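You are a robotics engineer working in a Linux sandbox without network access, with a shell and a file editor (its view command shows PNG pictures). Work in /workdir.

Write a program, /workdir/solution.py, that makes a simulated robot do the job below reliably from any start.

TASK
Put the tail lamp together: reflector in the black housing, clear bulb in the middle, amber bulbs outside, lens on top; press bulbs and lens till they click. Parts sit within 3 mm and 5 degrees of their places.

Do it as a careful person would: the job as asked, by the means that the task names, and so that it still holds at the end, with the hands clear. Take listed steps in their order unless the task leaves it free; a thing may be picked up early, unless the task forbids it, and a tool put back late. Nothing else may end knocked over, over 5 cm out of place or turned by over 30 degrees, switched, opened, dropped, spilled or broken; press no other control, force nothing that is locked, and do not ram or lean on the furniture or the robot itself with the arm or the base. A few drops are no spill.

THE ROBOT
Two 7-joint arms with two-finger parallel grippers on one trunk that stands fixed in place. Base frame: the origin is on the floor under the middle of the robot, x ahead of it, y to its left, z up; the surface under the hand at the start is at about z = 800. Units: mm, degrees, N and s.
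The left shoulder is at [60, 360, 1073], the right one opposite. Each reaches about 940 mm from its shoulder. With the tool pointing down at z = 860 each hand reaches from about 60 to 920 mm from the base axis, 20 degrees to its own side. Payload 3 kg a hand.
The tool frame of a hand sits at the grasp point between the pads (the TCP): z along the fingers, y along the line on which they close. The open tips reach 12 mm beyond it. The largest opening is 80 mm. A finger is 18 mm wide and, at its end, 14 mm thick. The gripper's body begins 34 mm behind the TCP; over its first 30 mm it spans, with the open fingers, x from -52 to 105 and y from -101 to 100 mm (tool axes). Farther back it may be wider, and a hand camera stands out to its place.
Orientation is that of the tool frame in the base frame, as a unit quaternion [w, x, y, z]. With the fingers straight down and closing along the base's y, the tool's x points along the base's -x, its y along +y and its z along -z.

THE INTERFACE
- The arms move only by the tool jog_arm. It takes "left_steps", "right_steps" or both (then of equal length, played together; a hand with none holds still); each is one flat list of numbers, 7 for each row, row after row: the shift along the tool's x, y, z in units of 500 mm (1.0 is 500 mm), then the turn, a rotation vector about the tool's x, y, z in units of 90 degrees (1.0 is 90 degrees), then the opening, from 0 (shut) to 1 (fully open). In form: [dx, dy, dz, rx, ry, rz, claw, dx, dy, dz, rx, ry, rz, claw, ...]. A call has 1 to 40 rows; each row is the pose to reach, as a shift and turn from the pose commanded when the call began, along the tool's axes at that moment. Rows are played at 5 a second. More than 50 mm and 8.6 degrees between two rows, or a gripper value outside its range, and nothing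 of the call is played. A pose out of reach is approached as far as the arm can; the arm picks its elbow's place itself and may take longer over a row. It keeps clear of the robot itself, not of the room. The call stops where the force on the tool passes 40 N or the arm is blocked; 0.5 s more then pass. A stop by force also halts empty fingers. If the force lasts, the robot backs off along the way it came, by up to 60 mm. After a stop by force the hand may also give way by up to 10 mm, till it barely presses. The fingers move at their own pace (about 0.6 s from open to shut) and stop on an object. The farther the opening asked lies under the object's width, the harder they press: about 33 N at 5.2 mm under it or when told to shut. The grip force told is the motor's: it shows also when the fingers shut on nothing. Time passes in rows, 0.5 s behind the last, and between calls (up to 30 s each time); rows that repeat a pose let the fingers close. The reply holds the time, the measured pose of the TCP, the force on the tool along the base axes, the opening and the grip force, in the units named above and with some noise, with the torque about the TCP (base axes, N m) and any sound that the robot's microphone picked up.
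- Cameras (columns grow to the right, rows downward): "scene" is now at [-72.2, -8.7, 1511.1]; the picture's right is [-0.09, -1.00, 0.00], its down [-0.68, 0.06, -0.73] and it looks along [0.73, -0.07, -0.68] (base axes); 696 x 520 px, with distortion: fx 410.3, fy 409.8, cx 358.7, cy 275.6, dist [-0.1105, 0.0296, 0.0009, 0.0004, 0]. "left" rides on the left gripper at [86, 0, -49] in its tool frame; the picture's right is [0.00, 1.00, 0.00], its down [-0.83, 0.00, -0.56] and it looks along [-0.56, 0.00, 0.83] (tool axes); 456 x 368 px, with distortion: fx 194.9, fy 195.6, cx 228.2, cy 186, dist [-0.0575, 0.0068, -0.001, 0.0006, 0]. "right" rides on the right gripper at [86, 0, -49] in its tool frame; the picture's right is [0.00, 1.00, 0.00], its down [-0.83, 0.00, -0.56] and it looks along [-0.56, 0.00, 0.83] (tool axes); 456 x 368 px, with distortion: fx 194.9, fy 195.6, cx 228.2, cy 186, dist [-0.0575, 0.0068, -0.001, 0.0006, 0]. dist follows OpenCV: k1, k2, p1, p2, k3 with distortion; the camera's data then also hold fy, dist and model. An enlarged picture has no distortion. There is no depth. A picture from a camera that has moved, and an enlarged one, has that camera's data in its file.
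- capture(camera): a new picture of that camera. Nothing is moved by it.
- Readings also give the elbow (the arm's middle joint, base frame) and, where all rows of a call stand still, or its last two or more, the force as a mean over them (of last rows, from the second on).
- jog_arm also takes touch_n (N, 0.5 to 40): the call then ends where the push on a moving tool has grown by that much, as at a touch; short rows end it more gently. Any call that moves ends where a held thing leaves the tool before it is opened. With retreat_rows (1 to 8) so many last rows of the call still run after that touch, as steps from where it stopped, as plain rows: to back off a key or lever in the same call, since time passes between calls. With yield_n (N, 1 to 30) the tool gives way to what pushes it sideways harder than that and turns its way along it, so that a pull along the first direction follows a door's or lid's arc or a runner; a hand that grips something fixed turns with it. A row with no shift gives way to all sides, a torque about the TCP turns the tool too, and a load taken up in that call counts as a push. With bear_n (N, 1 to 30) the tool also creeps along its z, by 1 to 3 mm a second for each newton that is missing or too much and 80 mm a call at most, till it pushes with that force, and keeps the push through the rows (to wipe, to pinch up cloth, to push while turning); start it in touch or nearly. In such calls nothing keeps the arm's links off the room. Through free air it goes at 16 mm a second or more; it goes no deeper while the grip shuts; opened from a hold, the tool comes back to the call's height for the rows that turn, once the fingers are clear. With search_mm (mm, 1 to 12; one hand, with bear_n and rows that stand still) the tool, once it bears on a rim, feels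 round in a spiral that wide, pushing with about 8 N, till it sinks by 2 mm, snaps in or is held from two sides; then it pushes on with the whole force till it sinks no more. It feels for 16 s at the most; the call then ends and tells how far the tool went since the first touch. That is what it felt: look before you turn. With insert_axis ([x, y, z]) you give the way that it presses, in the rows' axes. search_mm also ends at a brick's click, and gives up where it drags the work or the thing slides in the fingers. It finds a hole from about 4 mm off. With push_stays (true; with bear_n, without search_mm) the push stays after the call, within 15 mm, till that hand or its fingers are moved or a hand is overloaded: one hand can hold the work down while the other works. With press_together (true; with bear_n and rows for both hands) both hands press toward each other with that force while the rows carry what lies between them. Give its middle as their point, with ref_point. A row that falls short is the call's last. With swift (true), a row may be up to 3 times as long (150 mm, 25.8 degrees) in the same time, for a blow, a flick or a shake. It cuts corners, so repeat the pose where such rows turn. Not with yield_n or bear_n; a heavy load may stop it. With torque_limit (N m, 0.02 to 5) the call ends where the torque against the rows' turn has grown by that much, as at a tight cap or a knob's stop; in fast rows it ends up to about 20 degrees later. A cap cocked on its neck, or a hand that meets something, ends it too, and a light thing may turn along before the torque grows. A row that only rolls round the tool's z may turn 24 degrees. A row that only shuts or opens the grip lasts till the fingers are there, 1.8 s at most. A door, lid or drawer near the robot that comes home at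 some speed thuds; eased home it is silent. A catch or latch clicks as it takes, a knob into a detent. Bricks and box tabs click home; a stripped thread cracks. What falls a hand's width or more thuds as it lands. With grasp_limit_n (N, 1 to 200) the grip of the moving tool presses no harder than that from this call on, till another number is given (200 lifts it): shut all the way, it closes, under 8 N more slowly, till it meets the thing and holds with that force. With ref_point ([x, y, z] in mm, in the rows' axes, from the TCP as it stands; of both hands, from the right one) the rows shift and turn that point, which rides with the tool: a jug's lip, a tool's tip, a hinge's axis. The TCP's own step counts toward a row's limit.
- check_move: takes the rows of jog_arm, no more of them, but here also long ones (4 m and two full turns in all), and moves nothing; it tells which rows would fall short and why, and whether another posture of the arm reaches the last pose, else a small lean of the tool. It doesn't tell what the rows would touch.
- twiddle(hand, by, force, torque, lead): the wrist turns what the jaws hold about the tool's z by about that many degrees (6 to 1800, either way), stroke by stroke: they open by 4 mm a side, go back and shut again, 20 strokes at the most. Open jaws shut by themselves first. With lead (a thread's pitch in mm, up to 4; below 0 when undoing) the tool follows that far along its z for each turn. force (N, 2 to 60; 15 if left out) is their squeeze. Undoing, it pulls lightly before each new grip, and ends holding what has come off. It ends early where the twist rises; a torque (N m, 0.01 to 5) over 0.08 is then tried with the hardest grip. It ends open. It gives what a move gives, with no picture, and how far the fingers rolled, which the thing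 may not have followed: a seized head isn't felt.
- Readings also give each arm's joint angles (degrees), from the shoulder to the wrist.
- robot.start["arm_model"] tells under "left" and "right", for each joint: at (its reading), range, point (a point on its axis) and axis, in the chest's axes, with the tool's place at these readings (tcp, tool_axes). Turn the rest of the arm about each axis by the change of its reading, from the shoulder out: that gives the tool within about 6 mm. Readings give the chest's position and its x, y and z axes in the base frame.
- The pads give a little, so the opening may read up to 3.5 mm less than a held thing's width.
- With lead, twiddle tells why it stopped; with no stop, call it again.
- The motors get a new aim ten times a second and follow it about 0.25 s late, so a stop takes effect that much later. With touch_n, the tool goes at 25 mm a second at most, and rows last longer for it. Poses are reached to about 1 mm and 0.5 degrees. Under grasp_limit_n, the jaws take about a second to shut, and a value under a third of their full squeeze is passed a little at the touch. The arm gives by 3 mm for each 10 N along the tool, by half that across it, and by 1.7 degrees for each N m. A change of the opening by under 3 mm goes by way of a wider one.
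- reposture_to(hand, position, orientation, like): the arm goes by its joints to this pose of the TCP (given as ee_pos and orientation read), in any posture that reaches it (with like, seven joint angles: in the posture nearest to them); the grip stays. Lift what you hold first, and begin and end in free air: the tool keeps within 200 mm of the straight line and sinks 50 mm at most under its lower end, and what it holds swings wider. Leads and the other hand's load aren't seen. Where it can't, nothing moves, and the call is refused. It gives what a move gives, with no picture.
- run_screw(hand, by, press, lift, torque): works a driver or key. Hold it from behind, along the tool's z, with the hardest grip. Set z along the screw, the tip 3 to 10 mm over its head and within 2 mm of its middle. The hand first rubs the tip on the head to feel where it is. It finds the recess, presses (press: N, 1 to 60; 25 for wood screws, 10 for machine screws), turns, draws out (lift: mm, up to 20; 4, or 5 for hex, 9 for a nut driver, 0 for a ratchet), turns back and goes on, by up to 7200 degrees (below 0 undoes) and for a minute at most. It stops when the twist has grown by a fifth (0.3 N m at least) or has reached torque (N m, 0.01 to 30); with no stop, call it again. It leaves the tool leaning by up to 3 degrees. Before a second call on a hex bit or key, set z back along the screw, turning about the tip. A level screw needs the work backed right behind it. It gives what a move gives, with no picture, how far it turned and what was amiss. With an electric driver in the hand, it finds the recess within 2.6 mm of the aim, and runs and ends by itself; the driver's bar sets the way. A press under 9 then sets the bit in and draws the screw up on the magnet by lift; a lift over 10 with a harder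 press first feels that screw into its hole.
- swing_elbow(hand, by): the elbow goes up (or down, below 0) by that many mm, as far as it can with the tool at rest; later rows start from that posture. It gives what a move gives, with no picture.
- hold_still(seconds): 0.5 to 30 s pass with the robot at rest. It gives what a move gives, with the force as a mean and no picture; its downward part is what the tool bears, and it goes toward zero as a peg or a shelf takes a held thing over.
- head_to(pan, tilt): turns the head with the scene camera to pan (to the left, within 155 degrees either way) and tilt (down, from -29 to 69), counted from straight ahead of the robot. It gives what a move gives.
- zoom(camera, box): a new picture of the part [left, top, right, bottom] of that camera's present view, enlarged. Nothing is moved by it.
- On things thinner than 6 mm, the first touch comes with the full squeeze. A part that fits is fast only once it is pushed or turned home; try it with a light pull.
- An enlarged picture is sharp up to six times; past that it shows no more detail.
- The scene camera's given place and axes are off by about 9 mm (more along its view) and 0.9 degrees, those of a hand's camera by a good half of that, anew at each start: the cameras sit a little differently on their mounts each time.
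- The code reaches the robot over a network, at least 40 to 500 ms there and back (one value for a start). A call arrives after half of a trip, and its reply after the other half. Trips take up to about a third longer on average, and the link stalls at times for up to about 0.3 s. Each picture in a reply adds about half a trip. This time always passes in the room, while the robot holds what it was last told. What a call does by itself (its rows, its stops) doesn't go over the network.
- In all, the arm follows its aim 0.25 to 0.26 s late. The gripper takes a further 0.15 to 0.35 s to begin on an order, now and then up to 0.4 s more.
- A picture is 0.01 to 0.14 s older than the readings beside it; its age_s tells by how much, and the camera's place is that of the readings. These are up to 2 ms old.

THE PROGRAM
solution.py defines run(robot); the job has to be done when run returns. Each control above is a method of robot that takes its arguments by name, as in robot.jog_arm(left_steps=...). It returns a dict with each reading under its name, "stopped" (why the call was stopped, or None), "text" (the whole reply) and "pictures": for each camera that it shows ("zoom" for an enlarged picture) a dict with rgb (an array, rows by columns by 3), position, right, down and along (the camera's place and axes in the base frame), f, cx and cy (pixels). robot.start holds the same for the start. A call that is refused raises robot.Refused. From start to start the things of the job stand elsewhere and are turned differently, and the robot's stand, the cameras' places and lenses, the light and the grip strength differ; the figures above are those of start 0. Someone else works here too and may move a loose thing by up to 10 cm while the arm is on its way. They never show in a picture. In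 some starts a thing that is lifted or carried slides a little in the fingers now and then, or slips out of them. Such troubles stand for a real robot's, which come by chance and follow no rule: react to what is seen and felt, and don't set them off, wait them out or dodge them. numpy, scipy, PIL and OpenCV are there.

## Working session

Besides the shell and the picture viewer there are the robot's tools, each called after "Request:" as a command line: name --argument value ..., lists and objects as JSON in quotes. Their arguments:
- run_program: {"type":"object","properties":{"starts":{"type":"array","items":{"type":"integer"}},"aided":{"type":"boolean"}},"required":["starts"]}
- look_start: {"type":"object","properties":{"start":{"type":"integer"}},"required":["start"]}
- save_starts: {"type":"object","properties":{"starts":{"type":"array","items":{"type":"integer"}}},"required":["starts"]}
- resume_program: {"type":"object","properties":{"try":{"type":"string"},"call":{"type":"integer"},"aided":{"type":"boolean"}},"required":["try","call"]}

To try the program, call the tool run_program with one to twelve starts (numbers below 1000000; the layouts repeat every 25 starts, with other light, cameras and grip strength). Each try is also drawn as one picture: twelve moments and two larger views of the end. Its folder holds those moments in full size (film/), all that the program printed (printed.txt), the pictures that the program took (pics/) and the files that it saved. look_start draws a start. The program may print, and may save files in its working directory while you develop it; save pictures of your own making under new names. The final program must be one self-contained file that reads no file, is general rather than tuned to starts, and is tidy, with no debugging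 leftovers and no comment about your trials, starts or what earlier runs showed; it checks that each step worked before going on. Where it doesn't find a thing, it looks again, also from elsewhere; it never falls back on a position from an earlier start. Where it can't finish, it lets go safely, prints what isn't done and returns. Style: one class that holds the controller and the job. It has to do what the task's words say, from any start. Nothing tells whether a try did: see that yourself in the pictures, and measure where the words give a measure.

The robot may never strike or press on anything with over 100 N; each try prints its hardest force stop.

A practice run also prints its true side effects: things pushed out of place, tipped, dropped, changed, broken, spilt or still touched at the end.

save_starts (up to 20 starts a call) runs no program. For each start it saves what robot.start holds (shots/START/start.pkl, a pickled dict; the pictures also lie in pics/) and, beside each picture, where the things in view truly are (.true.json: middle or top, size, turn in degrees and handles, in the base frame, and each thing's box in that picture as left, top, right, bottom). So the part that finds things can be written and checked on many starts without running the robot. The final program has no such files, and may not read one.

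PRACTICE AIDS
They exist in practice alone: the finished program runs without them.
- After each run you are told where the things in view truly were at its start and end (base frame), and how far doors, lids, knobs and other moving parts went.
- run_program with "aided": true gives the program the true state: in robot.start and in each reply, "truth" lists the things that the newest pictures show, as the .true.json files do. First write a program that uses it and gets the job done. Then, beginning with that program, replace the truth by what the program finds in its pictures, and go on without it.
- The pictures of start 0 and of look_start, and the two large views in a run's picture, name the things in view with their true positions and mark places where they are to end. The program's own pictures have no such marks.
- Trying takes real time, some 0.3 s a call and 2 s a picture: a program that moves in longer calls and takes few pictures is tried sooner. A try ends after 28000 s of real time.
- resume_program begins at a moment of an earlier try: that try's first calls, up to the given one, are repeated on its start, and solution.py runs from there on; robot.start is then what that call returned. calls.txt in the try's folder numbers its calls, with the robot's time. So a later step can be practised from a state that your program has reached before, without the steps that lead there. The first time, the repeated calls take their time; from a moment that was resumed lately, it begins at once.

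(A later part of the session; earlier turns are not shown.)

Request:
run_program --starts '[500,501,502,503,504,505,506,507,508,509,510,511]'

```text
start 500: the program ran to its end; ended at 308 s after 223 calls; force stops 0; side effects: none; picture: runs/043_start500/film.png
truly, at the start (base frame, mm): tail lamp housing middle [746.0, -118.0, 812.0], turned -94.0 degrees; lamp reflector middle [610.0, -29.0, 813.0], turned -155.0 degrees; amber bulb middle [812.0, 66.0, 830.0], turned -88.0 degrees; clear bulb middle [813.0, 22.0, 830.0], turned -88.0 degrees; amber bulb middle [810.0, 110.0, 830.0], turned -88.0 degrees; tail lamp lens middle [612.0, -200.0, 815.0], turned -112.0 degrees; new spark plug middle [840.0, -303.0, 810.0], turned -82.0 degrees; used spark plug middle [840.0, -251.0, 810.0], turned -102.0 degrees; battery pack latch middle [844.0, -500.0, 831.0], turned to -0.0 degrees (shut 0.0, open 14.0); blue rag middle [866.0, -392.0, 803.0], its own corners [[794.0, -336.0, 803.0], [814.0, -464.0, 803.0], [940.0, -448.0, 805.0], [921.0, -320.0, 804.0]], 100% lying open; bulb block middle [812.0, 66.0, 809.0], turned -88.0 degrees; battery pack middle [900.0, -500.0, 822.0], turned -90.0 degrees; long engine bolt middle [839.0, -110.0, 808.0], turned -80.0 degrees; wire brush middle [930.0, -200.0, 820.0], turned -87.0 degrees; gearbox cover middle [847.0, -611.0, 807.0], turned -86.0 degrees
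truly, at the end (base frame, mm): tail lamp housing middle [745.0, -119.0, 812.0], turned -95.0 degrees; lamp reflector middle [745.0, -118.0, 821.0], turned -95.0 degrees; amber bulb middle [741.0, -169.0, 829.0], turned -93.0 degrees; clear bulb middle [745.0, -119.0, 829.0], turned -96.0 degrees; amber bulb middle [749.0, -69.0, 829.0], turned -94.0 degrees; tail lamp lens middle [745.0, -119.0, 840.0], turned -95.0 degrees
truly, parts that move: battery pack latch turns from 0 (shut) to 14 (open) degrees: -0 at the start, -0 to -0 on the way, -0 at the end; vice jaw slides from 0 (shut) to 60 (open) mm: 36 at the start, 36 to 36 on the way, 36 at the end; vice handle turns from 0 (shut) to 5400 (open) degrees: 3240 at the start, 3240 to 3240 on the way, 3240 at the end; spark plug tester button slides from 0 (shut) to 3 (open) mm: -0 at the start, -0 to -0 on the way, -0 at the end; contact arm of the spark plug tester turns from 0 (shut) to 108 (open) degrees: 108 at the start, 108 to 108 on the way, 108 at the end
The tail lamp is together.

start 501: the program ran to its end; ended at 314 s after 233 calls; force stops 0; side effects: none; picture: runs/043_start501/film.png
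truly, at the start (base frame, mm): tail lamp housing middle [695.0, -226.0, 812.0], turned 84.0 degrees; lamp reflector middle [586.0, -62.0, 813.0], turned -91.0 degrees; amber bulb middle [752.0, -39.0, 830.0], turned -108.0 degrees; clear bulb middle [738.0, -81.0, 830.0], turned -108.0 degrees; amber bulb middle [765.0, 3.0, 830.0], turned -108.0 degrees; tail lamp lens middle [586.0, -258.0, 815.0], turned 102.0 degrees; bulb block middle [752.0, -39.0, 809.0], turned -108.0 degrees; new spark plug middle [840.0, -403.0, 810.0], turned -82.0 degrees; used spark plug middle [840.0, -351.0, 810.0], turned -102.0 degrees; blue rag middle [866.0, -492.0, 803.0], its own corners [[794.0, -436.0, 803.0], [814.0, -564.0, 803.0], [940.0, -548.0, 805.0], [921.0, -420.0, 804.0]], 100% lying open; battery pack latch middle [844.0, -600.0, 831.0], turned to -0.0 degrees (shut 0.0, open 14.0)
truly, at the end (base frame, mm): tail lamp housing middle [691.0, -226.0, 812.0], turned 85.0 degrees; lamp reflector middle [691.0, -225.0, 821.0], turned -95.0 degrees; amber bulb middle [687.0, -276.0, 829.0], turned -94.0 degrees; clear bulb middle [691.0, -226.0, 829.0], turned -95.0 degrees; amber bulb middle [696.0, -176.0, 829.0], turned -97.0 degrees; tail lamp lens middle [691.0, -226.0, 840.0], turned 85.0 degrees
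truly, parts that move: battery pack latch turns from 0 (shut) to 14 (open) degrees: -0 at the start, -0 to -0 on the way, -0 at the end; spark plug tester button slides from 0 (shut) to 3 (open) mm: -0 at the start, -0 to -0 on the way, -0 at the end; vice jaw slides from 0 (shut) to 60 (open) mm: 36 at the start, 36 to 36 on the way, 36 at the end; vice handle turns from 0 (shut) to 5400 (open) degrees: 3240 at the start, 3240 to 3240 on the way, 3240 at the end; contact arm of the spark plug tester turns from 0 (shut) to 108 (open) degrees: 108 at the start, 108 to 108 on the way, 108 at the end
The tail lamp is together.

start 502: the program ran to its end; ended at 312 s after 221 calls; force stops 0; side effects: none; picture: runs/043_start502/film.png
truly, at the start (base frame, mm): tail lamp housing middle [752.0, -153.0, 812.0], turned -87.0 degrees; lamp reflector middle [605.0, 31.0, 813.0], turned -72.0 degrees; amber bulb middle [803.0, 66.0, 830.0], turned -94.0 degrees; clear bulb middle [801.0, 23.0, 830.0], turned -94.0 degrees; amber bulb middle [806.0, 110.0, 830.0], turned -94.0 degrees; tail lamp lens middle [671.0, -322.0, 815.0], turned 166.0 degrees; used spark plug middle [840.0, -251.0, 810.0], turned -102.0 degrees; bulb block middle [803.0, 66.0, 809.0], turned -94.0 degrees; new spark plug middle [840.0, -303.0, 810.0], turned -82.0 degrees; long engine bolt middle [839.0, -110.0, 808.0], turned -80.0 degrees
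truly, at the end (base frame, mm): tail lamp housing middle [751.0, -153.0, 812.0], turned -87.0 degrees; lamp reflector middle [751.0, -153.0, 821.0], turned -87.0 degrees; amber bulb middle [754.0, -203.0, 829.0], turned -85.0 degrees; clear bulb middle [751.0, -153.0, 829.0], turned -87.0 degrees; amber bulb middle [748.0, -103.0, 829.0], turned -87.0 degrees; tail lamp lens middle [751.0, -153.0, 840.0], turned 93.0 degrees
truly, parts that move: battery pack latch turns from 0 (shut) to 14 (open) degrees: -0 at the start, -0 to -0 on the way, -0 at the end; spark plug tester button slides from 0 (shut) to 3 (open) mm: -0 at the start, -0 to -0 on the way, -0 at the end; vice jaw slides from 0 (shut) to 60 (open) mm: 36 at the start, 36 to 36 on the way, 36 at the end; vice handle turns from 0 (shut) to 5400 (open) degrees: 3240 at the start, 3240 to 3240 on the way, 3240 at the end; contact arm of the spark plug tester turns from 0 (shut) to 108 (open) degrees: 108 at the start, 108 to 108 on the way, 108 at the end
The tail lamp is together.

start 503: the program ran to its end; ended at 283 s after 214 calls; force stops 0; side effects: none; picture: runs/043_start503/film.png
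truly, at the start (base frame, mm): tail lamp housing middle [756.0, -69.0, 812.0], turned -101.0 degrees; lamp reflector middle [636.0, 86.0, 813.0], turned -85.0 degrees; amber bulb middle [817.0, 103.0, 830.0], turned -76.0 degrees; clear bulb middle [828.0, 60.0, 830.0], turned -76.0 degrees; amber bulb middle [806.0, 146.0, 830.0], turned -76.0 degrees; tail lamp lens middle [655.0, -141.0, 815.0], turned -96.0 degrees; used spark plug middle [890.0, -201.0, 810.0], turned -102.0 degrees; new spark plug middle [890.0, -253.0, 810.0], turned -82.0 degrees; bulb block middle [817.0, 103.0, 809.0], turned -76.0 degrees; long engine bolt middle [889.0, -60.0, 808.0], turned -80.0 degrees; blue rag middle [916.0, -342.0, 803.0], its own corners [[844.0, -286.0, 803.0], [864.0, -414.0, 803.0], [990.0, -398.0, 805.0], [971.0, -270.0, 804.0]], 100% lying open; battery pack latch middle [894.0, -450.0, 831.0], turned to -0.0 degrees (shut 0.0, open 14.0); wire brush middle [980.0, -150.0, 820.0], turned -87.0 degrees
truly, at the end (base frame, mm): tail lamp housing middle [756.0, -71.0, 812.0], turned -102.0 degrees; lamp reflector middle [756.0, -71.0, 821.0], turned -102.0 degrees; amber bulb middle [746.0, -120.0, 829.0], turned -101.0 degrees; clear bulb middle [756.0, -71.0, 829.0], turned -101.0 degrees; amber bulb middle [767.0, -22.0, 829.0], turned -102.0 degrees; tail lamp lens middle [756.0, -71.0, 840.0], turned -102.0 degrees
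truly, parts that move: battery pack latch turns from 0 (shut) to 14 (open) degrees: -0 at the start, -0 to -0 on the way, -0 at the end; spark plug tester button slides from 0 (shut) to 3 (open) mm: -0 at the start, -0 to -0 on the way, -0 at the end; vice jaw slides from 0 (shut) to 60 (open) mm: 36 at the start, 36 to 36 on the way, 36 at the end; vice handle turns from 0 (shut) to 5400 (open) degrees: 3240 at the start, 3240 to 3240 on the way, 3240 at the end; contact arm of the spark plug tester turns from 0 (shut) to 108 (open) degrees: 108 at the start, 108 to 108 on the way, 108 at the end
The tail lamp is together.

start 504: the program ran to its end; ended at 355 s after 216 calls; force stops 0; side effects: none; picture: runs/043_start504/film.png
truly, at the start (base frame, mm): tail lamp housing middle [770.0, -117.0, 812.0], turned -89.0 degrees; lamp reflector middle [673.0, 38.0, 813.0], turned 73.0 degrees; amber bulb middle [793.0, 79.0, 830.0], turned -68.0 degrees; clear bulb middle [810.0, 38.0, 830.0], turned -68.0 degrees; amber bulb middle [777.0, 120.0, 830.0], turned -68.0 degrees; tail lamp lens middle [763.0, -301.0, 815.0], turned -65.0 degrees; bulb block middle [793.0, 79.0, 809.0], turned -68.0 degrees; vice jaw middle [1000.0, 194.0, 868.0], slid to 36.0 (shut 0.0, open 60.0); vice handle middle [1000.0, 203.0, 852.0], turned to 3240.0 degrees (shut 0.0, open 5400.0); long engine bolt middle [889.0, -60.0, 808.0], turned -80.0 degrees
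truly, at the end (base frame, mm): tail lamp housing middle [771.0, -117.0, 812.0], turned -89.0 degrees; lamp reflector middle [771.0, -116.0, 821.0], turned 91.0 degrees; amber bulb middle [772.0, -167.0, 829.0], turned -89.0 degrees; clear bulb middle [771.0, -117.0, 829.0], turned -90.0 degrees; amber bulb middle [770.0, -67.0, 829.0], turned -88.0 degrees; tail lamp lens middle [771.0, -117.0, 840.0], turned -89.0 degrees
truly, parts that move: vice jaw slides from 0 (shut) to 60 (open) mm: 36 at the start, 36 to 36 on the way, 36 at the end; vice handle turns from 0 (shut) to 5400 (open) degrees: 3240 at the start, 3240 to 3240 on the way, 3240 at the end; battery pack latch turns from 0 (shut) to 14 (open) degrees: -0 at the start, -0 to -0 on the way, -0 at the end; spark plug tester button slides from 0 (shut) to 3 (open) mm: -0 at the start, -0 to -0 on the way, -0 at the end; contact arm of the spark plug tester turns from 0 (shut) to 108 (open) degrees: 108 at the start, 108 to 108 on the way, 108 at the end
The tail lamp is together.

start 505: the program ran to its end; ended at 365 s after 196 calls; force stops 0; side effects: none; picture: runs/043_start505/film.png
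truly, at the start (base frame, mm): tail lamp housing middle [746.0, -209.0, 812.0], turned -87.0 degrees; lamp reflector middle [658.0, -98.0, 813.0], turned 92.0 degrees; amber bulb middle [779.0, -35.0, 830.0], turned -94.0 degrees; clear bulb middle [776.0, -79.0, 830.0], turned -94.0 degrees; amber bulb middle [783.0, 9.0, 830.0], turned -94.0 degrees; tail lamp lens middle [659.0, -407.0, 815.0], turned -102.0 degrees; bulb block middle [779.0, -35.0, 809.0], turned -94.0 degrees; vice jaw middle [950.0, 44.0, 868.0], slid to 36.0 (shut 0.0, open 60.0); vice handle middle [950.0, 53.0, 852.0], turned to 3240.0 degrees (shut 0.0, open 5400.0)
truly, at the end (base frame, mm): tail lamp housing middle [748.0, -208.0, 812.0], turned -87.0 degrees; lamp reflector middle [749.0, -209.0, 821.0], turned 93.0 degrees; amber bulb middle [751.0, -258.0, 829.0], turned -87.0 degrees; clear bulb middle [748.0, -208.0, 829.0], turned -87.0 degrees; amber bulb middle [746.0, -159.0, 829.0], turned -87.0 degrees; tail lamp lens middle [748.0, -208.0, 840.0], turned -87.0 degrees
truly, parts that move: vice jaw slides from 0 (shut) to 60 (open) mm: 36 at the start, 36 to 36 on the way, 36 at the end; vice handle turns from 0 (shut) to 5400 (open) degrees: 3240 at the start, 3240 to 3240 on the way, 3240 at the end; spark plug tester button slides from 0 (shut) to 3 (open) mm: -0 at the start, -0 to -0 on the way, -0 at the end; contact arm of the spark plug tester turns from 0 (shut) to 108 (open) degrees: 108 at the start, 108 to 108 on the way, 108 at the end
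The tail lamp is together.

start 506: the program ran to its end; ended at 329 s after 213 calls; force stops 0; side effects: none; picture: runs/043_start506/film.png
truly, at the start (base frame, mm): tail lamp housing middle [770.0, -144.0, 812.0], turned -60.0 degrees; lamp reflector middle [648.0, 93.0, 813.0], turned -87.0 degrees; amber bulb middle [764.0, 88.0, 830.0], turned -105.0 degrees; clear bulb middle [752.0, 45.0, 830.0], turned -105.0 degrees; amber bulb middle [775.0, 130.0, 830.0], turned -105.0 degrees; tail lamp lens middle [660.0, -214.0, 815.0], turned -90.0 degrees; bulb block middle [764.0, 88.0, 809.0], turned -105.0 degrees
truly, at the end (base frame, mm): tail lamp housing middle [772.0, -142.0, 812.0], turned -61.0 degrees; lamp reflector middle [772.0, -142.0, 821.0], turned -61.0 degrees; amber bulb middle [796.0, -186.0, 829.0], turned -60.0 degrees; clear bulb middle [772.0, -142.0, 829.0], turned -61.0 degrees; amber bulb middle [747.0, -99.0, 829.0], turned -60.0 degrees; tail lamp lens middle [772.0, -142.0, 840.0], turned -61.0 degrees
truly, parts that move: battery pack latch turns from 0 (shut) to 14 (open) degrees: -0 at the start, -0 to -0 on the way, -0 at the end; spark plug tester button slides from 0 (shut) to 3 (open) mm: -0 at the start, -0 to -0 on the way, -0 at the end; vice jaw slides from 0 (shut) to 60 (open) mm: 36 at the start, 36 to 36 on the way, 36 at the end; vice handle turns from 0 (shut) to 5400 (open) degrees: 3240 at the start, 3240 to 3240 on the way, 3240 at the end; contact arm of the spark plug tester turns from 0 (shut) to 108 (open) degrees: 108 at the start, 108 to 108 on the way, 108 at the end
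The tail lamp is together.

start 507: the program ran to its end; ended at 249 s after 195 calls; force stops 0; side effects: none; picture: runs/043_start507/film.png
truly, at the start (base frame, mm): tail lamp housing middle [723.0, -123.0, 812.0], turned -88.0 degrees; lamp reflector middle [628.0, 3.0, 813.0], turned -87.0 degrees; amber bulb middle [795.0, 60.0, 830.0], turned -61.0 degrees; clear bulb middle [817.0, 22.0, 830.0], turned -61.0 degrees; amber bulb middle [774.0, 99.0, 830.0], turned -61.0 degrees; tail lamp lens middle [596.0, -199.0, 815.0], turned -105.0 degrees; bulb block middle [795.0, 60.0, 809.0], turned -61.0 degrees; vice jaw middle [950.0, 144.0, 868.0], slid to 36.0 (shut 0.0, open 60.0); vice handle middle [950.0, 153.0, 852.0], turned to 3240.0 degrees (shut 0.0, open 5400.0); new spark plug middle [840.0, -303.0, 810.0], turned -82.0 degrees; used spark plug middle [840.0, -251.0, 810.0], turned -102.0 degrees; blue rag middle [866.0, -392.0, 803.0], its own corners [[794.0, -336.0, 803.0], [814.0, -464.0, 803.0], [940.0, -448.0, 805.0], [921.0, -320.0, 804.0]], 100% lying open; battery pack latch middle [844.0, -500.0, 831.0], turned to -0.0 degrees (shut 0.0, open 14.0); long engine bolt middle [839.0, -110.0, 808.0], turned -80.0 degrees; wire brush middle [930.0, -200.0, 820.0], turned -87.0 degrees
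truly, at the end (base frame, mm): tail lamp housing middle [723.0, -123.0, 812.0], turned -88.0 degrees; lamp reflector middle [723.0, -123.0, 821.0], turned -88.0 degrees; amber bulb middle [725.0, -173.0, 829.0], turned -87.0 degrees; clear bulb middle [723.0, -123.0, 829.0], turned -88.0 degrees; amber bulb middle [722.0, -73.0, 829.0], turned -88.0 degrees; tail lamp lens middle [723.0, -123.0, 840.0], turned -88.0 degrees
truly, parts that move: vice jaw slides from 0 (shut) to 60 (open) mm: 36 at the start, 36 to 36 on the way, 36 at the end; vice handle turns from 0 (shut) to 5400 (open) degrees: 3240 at the start, 3240 to 3240 on the way, 3240 at the end; battery pack latch turns from 0 (shut) to 14 (open) degrees: -0 at the start, -0 to -0 on the way, -0 at the end; spark plug tester button slides from 0 (shut) to 3 (open) mm: -0 at the start, -0 to -0 on the way, -0 at the end; contact arm of the spark plug tester turns from 0 (shut) to 108 (open) degrees: 108 at the start, 108 to 108 on the way, 108 at the end
The tail lamp is together.

start 508: the program ran to its end; ended at 298 s after 184 calls; force stops 0; side effects: none; picture: runs/043_start508/film.png
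truly, at the start (base frame, mm): tail lamp housing middle [753.0, -102.0, 812.0], turned 140.0 degrees; lamp reflector middle [615.0, -136.0, 813.0], turned 122.0 degrees; amber bulb middle [700.0, 71.0, 830.0], turned -39.0 degrees; clear bulb middle [734.0, 43.0, 830.0], turned -39.0 degrees; amber bulb middle [666.0, 99.0, 830.0], turned -39.0 degrees; tail lamp lens middle [751.0, -325.0, 815.0], turned -58.0 degrees; vice jaw middle [711.0, 208.0, 868.0], slid to 36.0 (shut 0.0, open 60.0); vice handle middle [705.0, 214.0, 852.0], turned to 3240.0 degrees (shut 0.0, open 5400.0); bulb block middle [700.0, 71.0, 809.0], turned -39.0 degrees; parts scale tare button middle [671.0, 508.0, 979.0], slid to -0.0 (shut 0.0, open 2.0)
truly, at the end (base frame, mm): tail lamp housing middle [754.0, -101.0, 812.0], turned 140.0 degrees; lamp reflector middle [754.0, -101.0, 821.0], turned 140.0 degrees; amber bulb middle [792.0, -133.0, 829.0], turned -40.0 degrees; clear bulb middle [754.0, -101.0, 829.0], turned -40.0 degrees; amber bulb middle [716.0, -68.0, 829.0], turned -40.0 degrees; tail lamp lens middle [754.0, -101.0, 840.0], turned -40.0 degrees; parts scale tare button middle [671.0, 508.0, 979.0], slid to -0.0 (shut 0.0, open 2.0); steel parts dish middle [481.0, 707.0, 981.0], turned -45.0 degrees; top tool cabinet drawer middle [517.0, 687.0, 872.0], slid to 0.0 (shut 0.0, open 375.0); parts scale middle [693.0, 608.0, 969.0], turned -45.0 degrees; vice jaw middle [711.0, 208.0, 868.0], slid to 36.0 (shut 0.0, open 60.0); vice handle middle [705.0, 214.0, 852.0], turned to 3240.0 degrees (shut 0.0, open 5400.0); second tool cabinet drawer middle [517.0, 687.0, 779.0], slid to 0.0 (shut 0.0, open 375.0)
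truly, parts that move: vice jaw slides from 0 (shut) to 60 (open) mm: 36 at the start, 36 to 36 on the way, 36 at the end; vice handle turns from 0 (shut) to 5400 (open) degrees: 3240 at the start, 3240 to 3240 on the way, 3240 at the end; parts scale tare button slides from 0 (shut) to 2 (open) mm: -0 at the start, -0 to -0 on the way, -0 at the end; top tool cabinet drawer slides from 0 (shut) to 375 (open) mm: 0 at the start, 0 to 0 on the way, 0 at the end; second tool cabinet drawer slides from 0 (shut) to 375 (open) mm: 0 at the start, 0 to 0 on the way, 0 at the end; battery pack latch turns from 0 (shut) to 14 (open) degrees: -0 at the start, -0 to -0 on the way, -0 at the end; contact arm of the spark plug tester turns from 0 (shut) to 108 (open) degrees: 108 at the start, 108 to 108 on the way, 108 at the end
The tail lamp is together.

start 509: the program ran to its end; ended at 342 s after 222 calls; force stops 0; side effects: none; picture: runs/043_start509/film.png
truly, at the start (base frame, mm): tail lamp housing middle [793.0, -98.0, 812.0], turned -92.0 degrees; lamp reflector middle [676.0, -59.0, 813.0], turned -122.0 degrees; amber bulb middle [799.0, 103.0, 830.0], turned -116.0 degrees; clear bulb middle [780.0, 63.0, 830.0], turned -116.0 degrees; amber bulb middle [819.0, 142.0, 830.0], turned -116.0 degrees; tail lamp lens middle [685.0, -241.0, 815.0], turned 112.0 degrees; new spark plug middle [890.0, -253.0, 810.0], turned -82.0 degrees; battery pack latch middle [895.0, -450.0, 831.0], turned to -0.0 degrees (shut 0.0, open 14.0); used spark plug middle [890.0, -201.0, 810.0], turned -102.0 degrees; blue rag middle [916.0, -342.0, 803.0], its own corners [[844.0, -286.0, 803.0], [864.0, -414.0, 803.0], [990.0, -398.0, 805.0], [971.0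, -270.0, 804.0]], 100% lying open; bulb block middle [799.0, 103.0, 809.0], turned -116.0 degrees; battery pack middle [950.0, -450.0, 822.0], turned -90.0 degrees; gearbox cover middle [897.0, -561.0, 807.0], turned -86.0 degrees
truly, at the end (base frame, mm): tail lamp housing middle [794.0, -99.0, 812.0], turned -92.0 degrees; lamp reflector middle [794.0, -99.0, 821.0], turned -91.0 degrees; amber bulb middle [792.0, -149.0, 829.0], turned -92.0 degrees; clear bulb middle [794.0, -99.0, 829.0], turned -92.0 degrees; amber bulb middle [795.0, -49.0, 829.0], turned -90.0 degrees; tail lamp lens middle [794.0, -99.0, 840.0], turned 89.0 degrees
truly, parts that move: battery pack latch turns from 0 (shut) to 14 (open) degrees: -0 at the start, -0 to -0 on the way, -0 at the end; spark plug tester button slides from 0 (shut) to 3 (open) mm: -0 at the start, -0 to -0 on the way, -0 at the end; vice jaw slides from 0 (shut) to 60 (open) mm: 36 at the start, 36 to 36 on the way, 36 at the end; vice handle turns from 0 (shut) to 5400 (open) degrees: 3240 at the start, 3240 to 3240 on the way, 3240 at the end; contact arm of the spark plug tester turns from 0 (shut) to 108 (open) degrees: 108 at the start, 108 to 108 on the way, 108 at the end
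The tail lamp is together.

start 510: the program ran to its end; ended at 302 s after 202 calls; force stops 0; side effects: none; picture: runs/043_start510/film.png
truly, at the start (base frame, mm): tail lamp housing middle [731.0, -115.0, 812.0], turned -89.0 degrees; lamp reflector middle [561.0, 13.0, 813.0], turned 82.0 degrees; amber bulb middle [647.0, 95.0, 830.0], turned -84.0 degrees; clear bulb middle [652.0, 51.0, 830.0], turned -84.0 degrees; amber bulb middle [642.0, 139.0, 830.0], turned -84.0 degrees; tail lamp lens middle [640.0, -181.0, 815.0], turned 100.0 degrees; bulb block middle [647.0, 95.0, 809.0], turned -84.0 degrees; used spark plug middle [840.0, -201.0, 810.0], turned -102.0 degrees; new spark plug middle [840.0, -253.0, 810.0], turned -82.0 degrees; long engine bolt middle [839.0, -60.0, 808.0], turned -80.0 degrees; blue rag middle [866.0, -342.0, 803.0], its own corners [[794.0, -286.0, 803.0], [814.0, -414.0, 803.0], [940.0, -398.0, 805.0], [921.0, -270.0, 804.0]], 100% lying open
truly, at the end (base frame, mm): tail lamp housing middle [732.0, -116.0, 812.0], turned -89.0 degrees; lamp reflector middle [732.0, -116.0, 821.0], turned 91.0 degrees; amber bulb middle [733.0, -166.0, 829.0], turned -89.0 degrees; clear bulb middle [732.0, -116.0, 829.0], turned -89.0 degrees; amber bulb middle [731.0, -66.0, 829.0], turned -88.0 degrees; tail lamp lens middle [732.0, -116.0, 840.0], turned 91.0 degrees
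truly, parts that move: battery pack latch turns from 0 (shut) to 14 (open) degrees: -0 at the start, -0 to -0 on the way, -0 at the end; spark plug tester button slides from 0 (shut) to 3 (open) mm: -0 at the start, -0 to -0 on the way, -0 at the end; vice jaw slides from 0 (shut) to 60 (open) mm: 36 at the start, 36 to 36 on the way, 36 at the end; vice handle turns from 0 (shut) to 5400 (open) degrees: 3240 at the start, 3240 to 3240 on the way, 3240 at the end; contact arm of the spark plug tester turns from 0 (shut) to 108 (open) degrees: 108 at the start, 108 to 108 on the way, 108 at the end
The tail lamp is together.

start 511: the program ran to its end; ended at 398 s after 228 calls; force stops 0; side effects: none; picture: runs/043_start511/film.png
truly, at the start (base frame, mm): tail lamp housing middle [721.0, -61.0, 812.0], turned -82.0 degrees; lamp reflector middle [591.0, 124.0, 813.0], turned -74.0 degrees; amber bulb middle [699.0, 150.0, 830.0], turned -68.0 degrees; clear bulb middle [715.0, 110.0, 830.0], turned -68.0 degrees; amber bulb middle [682.0, 191.0, 830.0], turned -68.0 degrees; tail lamp lens middle [600.0, -96.0, 815.0], turned -85.0 degrees; bulb block middle [699.0, 150.0, 809.0], turned -68.0 degrees; new spark plug middle [840.0, -203.0, 810.0], turned -82.0 degrees; used spark plug middle [840.0, -151.0, 810.0], turned -102.0 degrees; blue rag middle [866.0, -292.0, 803.0], its own corners [[794.0, -236.0, 803.0], [814.0, -364.0, 803.0], [940.0, -348.0, 805.0], [921.0, -220.0, 804.0]], 100% lying open; battery pack latch middle [845.0, -400.0, 831.0], turned to -0.0 degrees (shut 0.0, open 14.0); long engine bolt middle [839.0, -10.0, 808.0], turned -80.0 degrees; wire brush middle [930.0, -100.0, 820.0], turned -87.0 degrees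; vice jaw middle [950.0, 244.0, 868.0], slid to 36.0 (shut 0.0, open 60.0); battery pack middle [900.0, -400.0, 822.0], turned -90.0 degrees; vice handle middle [950.0, 253.0, 852.0], turned to 3240.0 degrees (shut 0.0, open 5400.0)
truly, at the end (base frame, mm): tail lamp housing middle [722.0, -61.0, 812.0], turned -83.0 degrees; lamp reflector middle [722.0, -61.0, 821.0], turned -83.0 degrees; amber bulb middle [729.0, -110.0, 829.0], turned -82.0 degrees; clear bulb middle [722.0, -61.0, 829.0], turned -83.0 degrees; amber bulb middle [716.0, -11.0, 829.0], turned -83.0 degrees; tail lamp lens middle [722.0, -61.0, 840.0], turned -83.0 degrees
truly, parts that move: battery pack latch turns from 0 (shut) to 14 (open) degrees: -0 at the start, -0 to -0 on the way, -0 at the end; vice jaw slides from 0 (shut) to 60 (open) mm: 36 at the start, 36 to 36 on the way, 36 at the end; vice handle turns from 0 (shut) to 5400 (open) degrees: 3240 at the start, 3240 to 3240 on the way, 3240 at the end; spark plug tester button slides from 0 (shut) to 3 (open) mm: -0 at the start, -0 to -0 on the way, -0 at the end; contact arm of the spark plug tester turns from 0 (shut) to 108 (open) degrees: 108 at the start, 108 to 108 on the way, 108 at the end
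The tail lamp is together.
```

```bash
cd /workdir && ls runs/043_start501 | head; sed -n '60,66p' runs/043_start501/calls.txt | cut -c1-220; for d in runs/043_start5*; do echo $d $(grep -c "snap" $d/calls.txt) $(grep -c "left the tool" $d/calls.txt) $(grep -c "thud" $d/calls.txt); done
```

```text
calls.txt
film
film.png
pics
printed.txt
solution.py
60 96.2 s jog_arm
61 98.5 s jog_arm
62 98.7 s zoom
63 102.4 s jog_arm
64 104.5 s jog_arm
65 104.6 s zoom
66 106.1 s jog_arm
runs/043_start500 0 0 0
runs/043_start501 0 0 0
runs/043_start502 0 0 0
runs/043_start503 0 0 0
runs/043_start504 0 0 0
runs/043_start505 0 0 0
runs/043_start506 0 0 0
runs/043_start507 0 0 0
runs/043_start508 0 0 0
runs/043_start509 0 0 0
runs/043_start510 0 0 0
runs/043_start511 0 0 0
```

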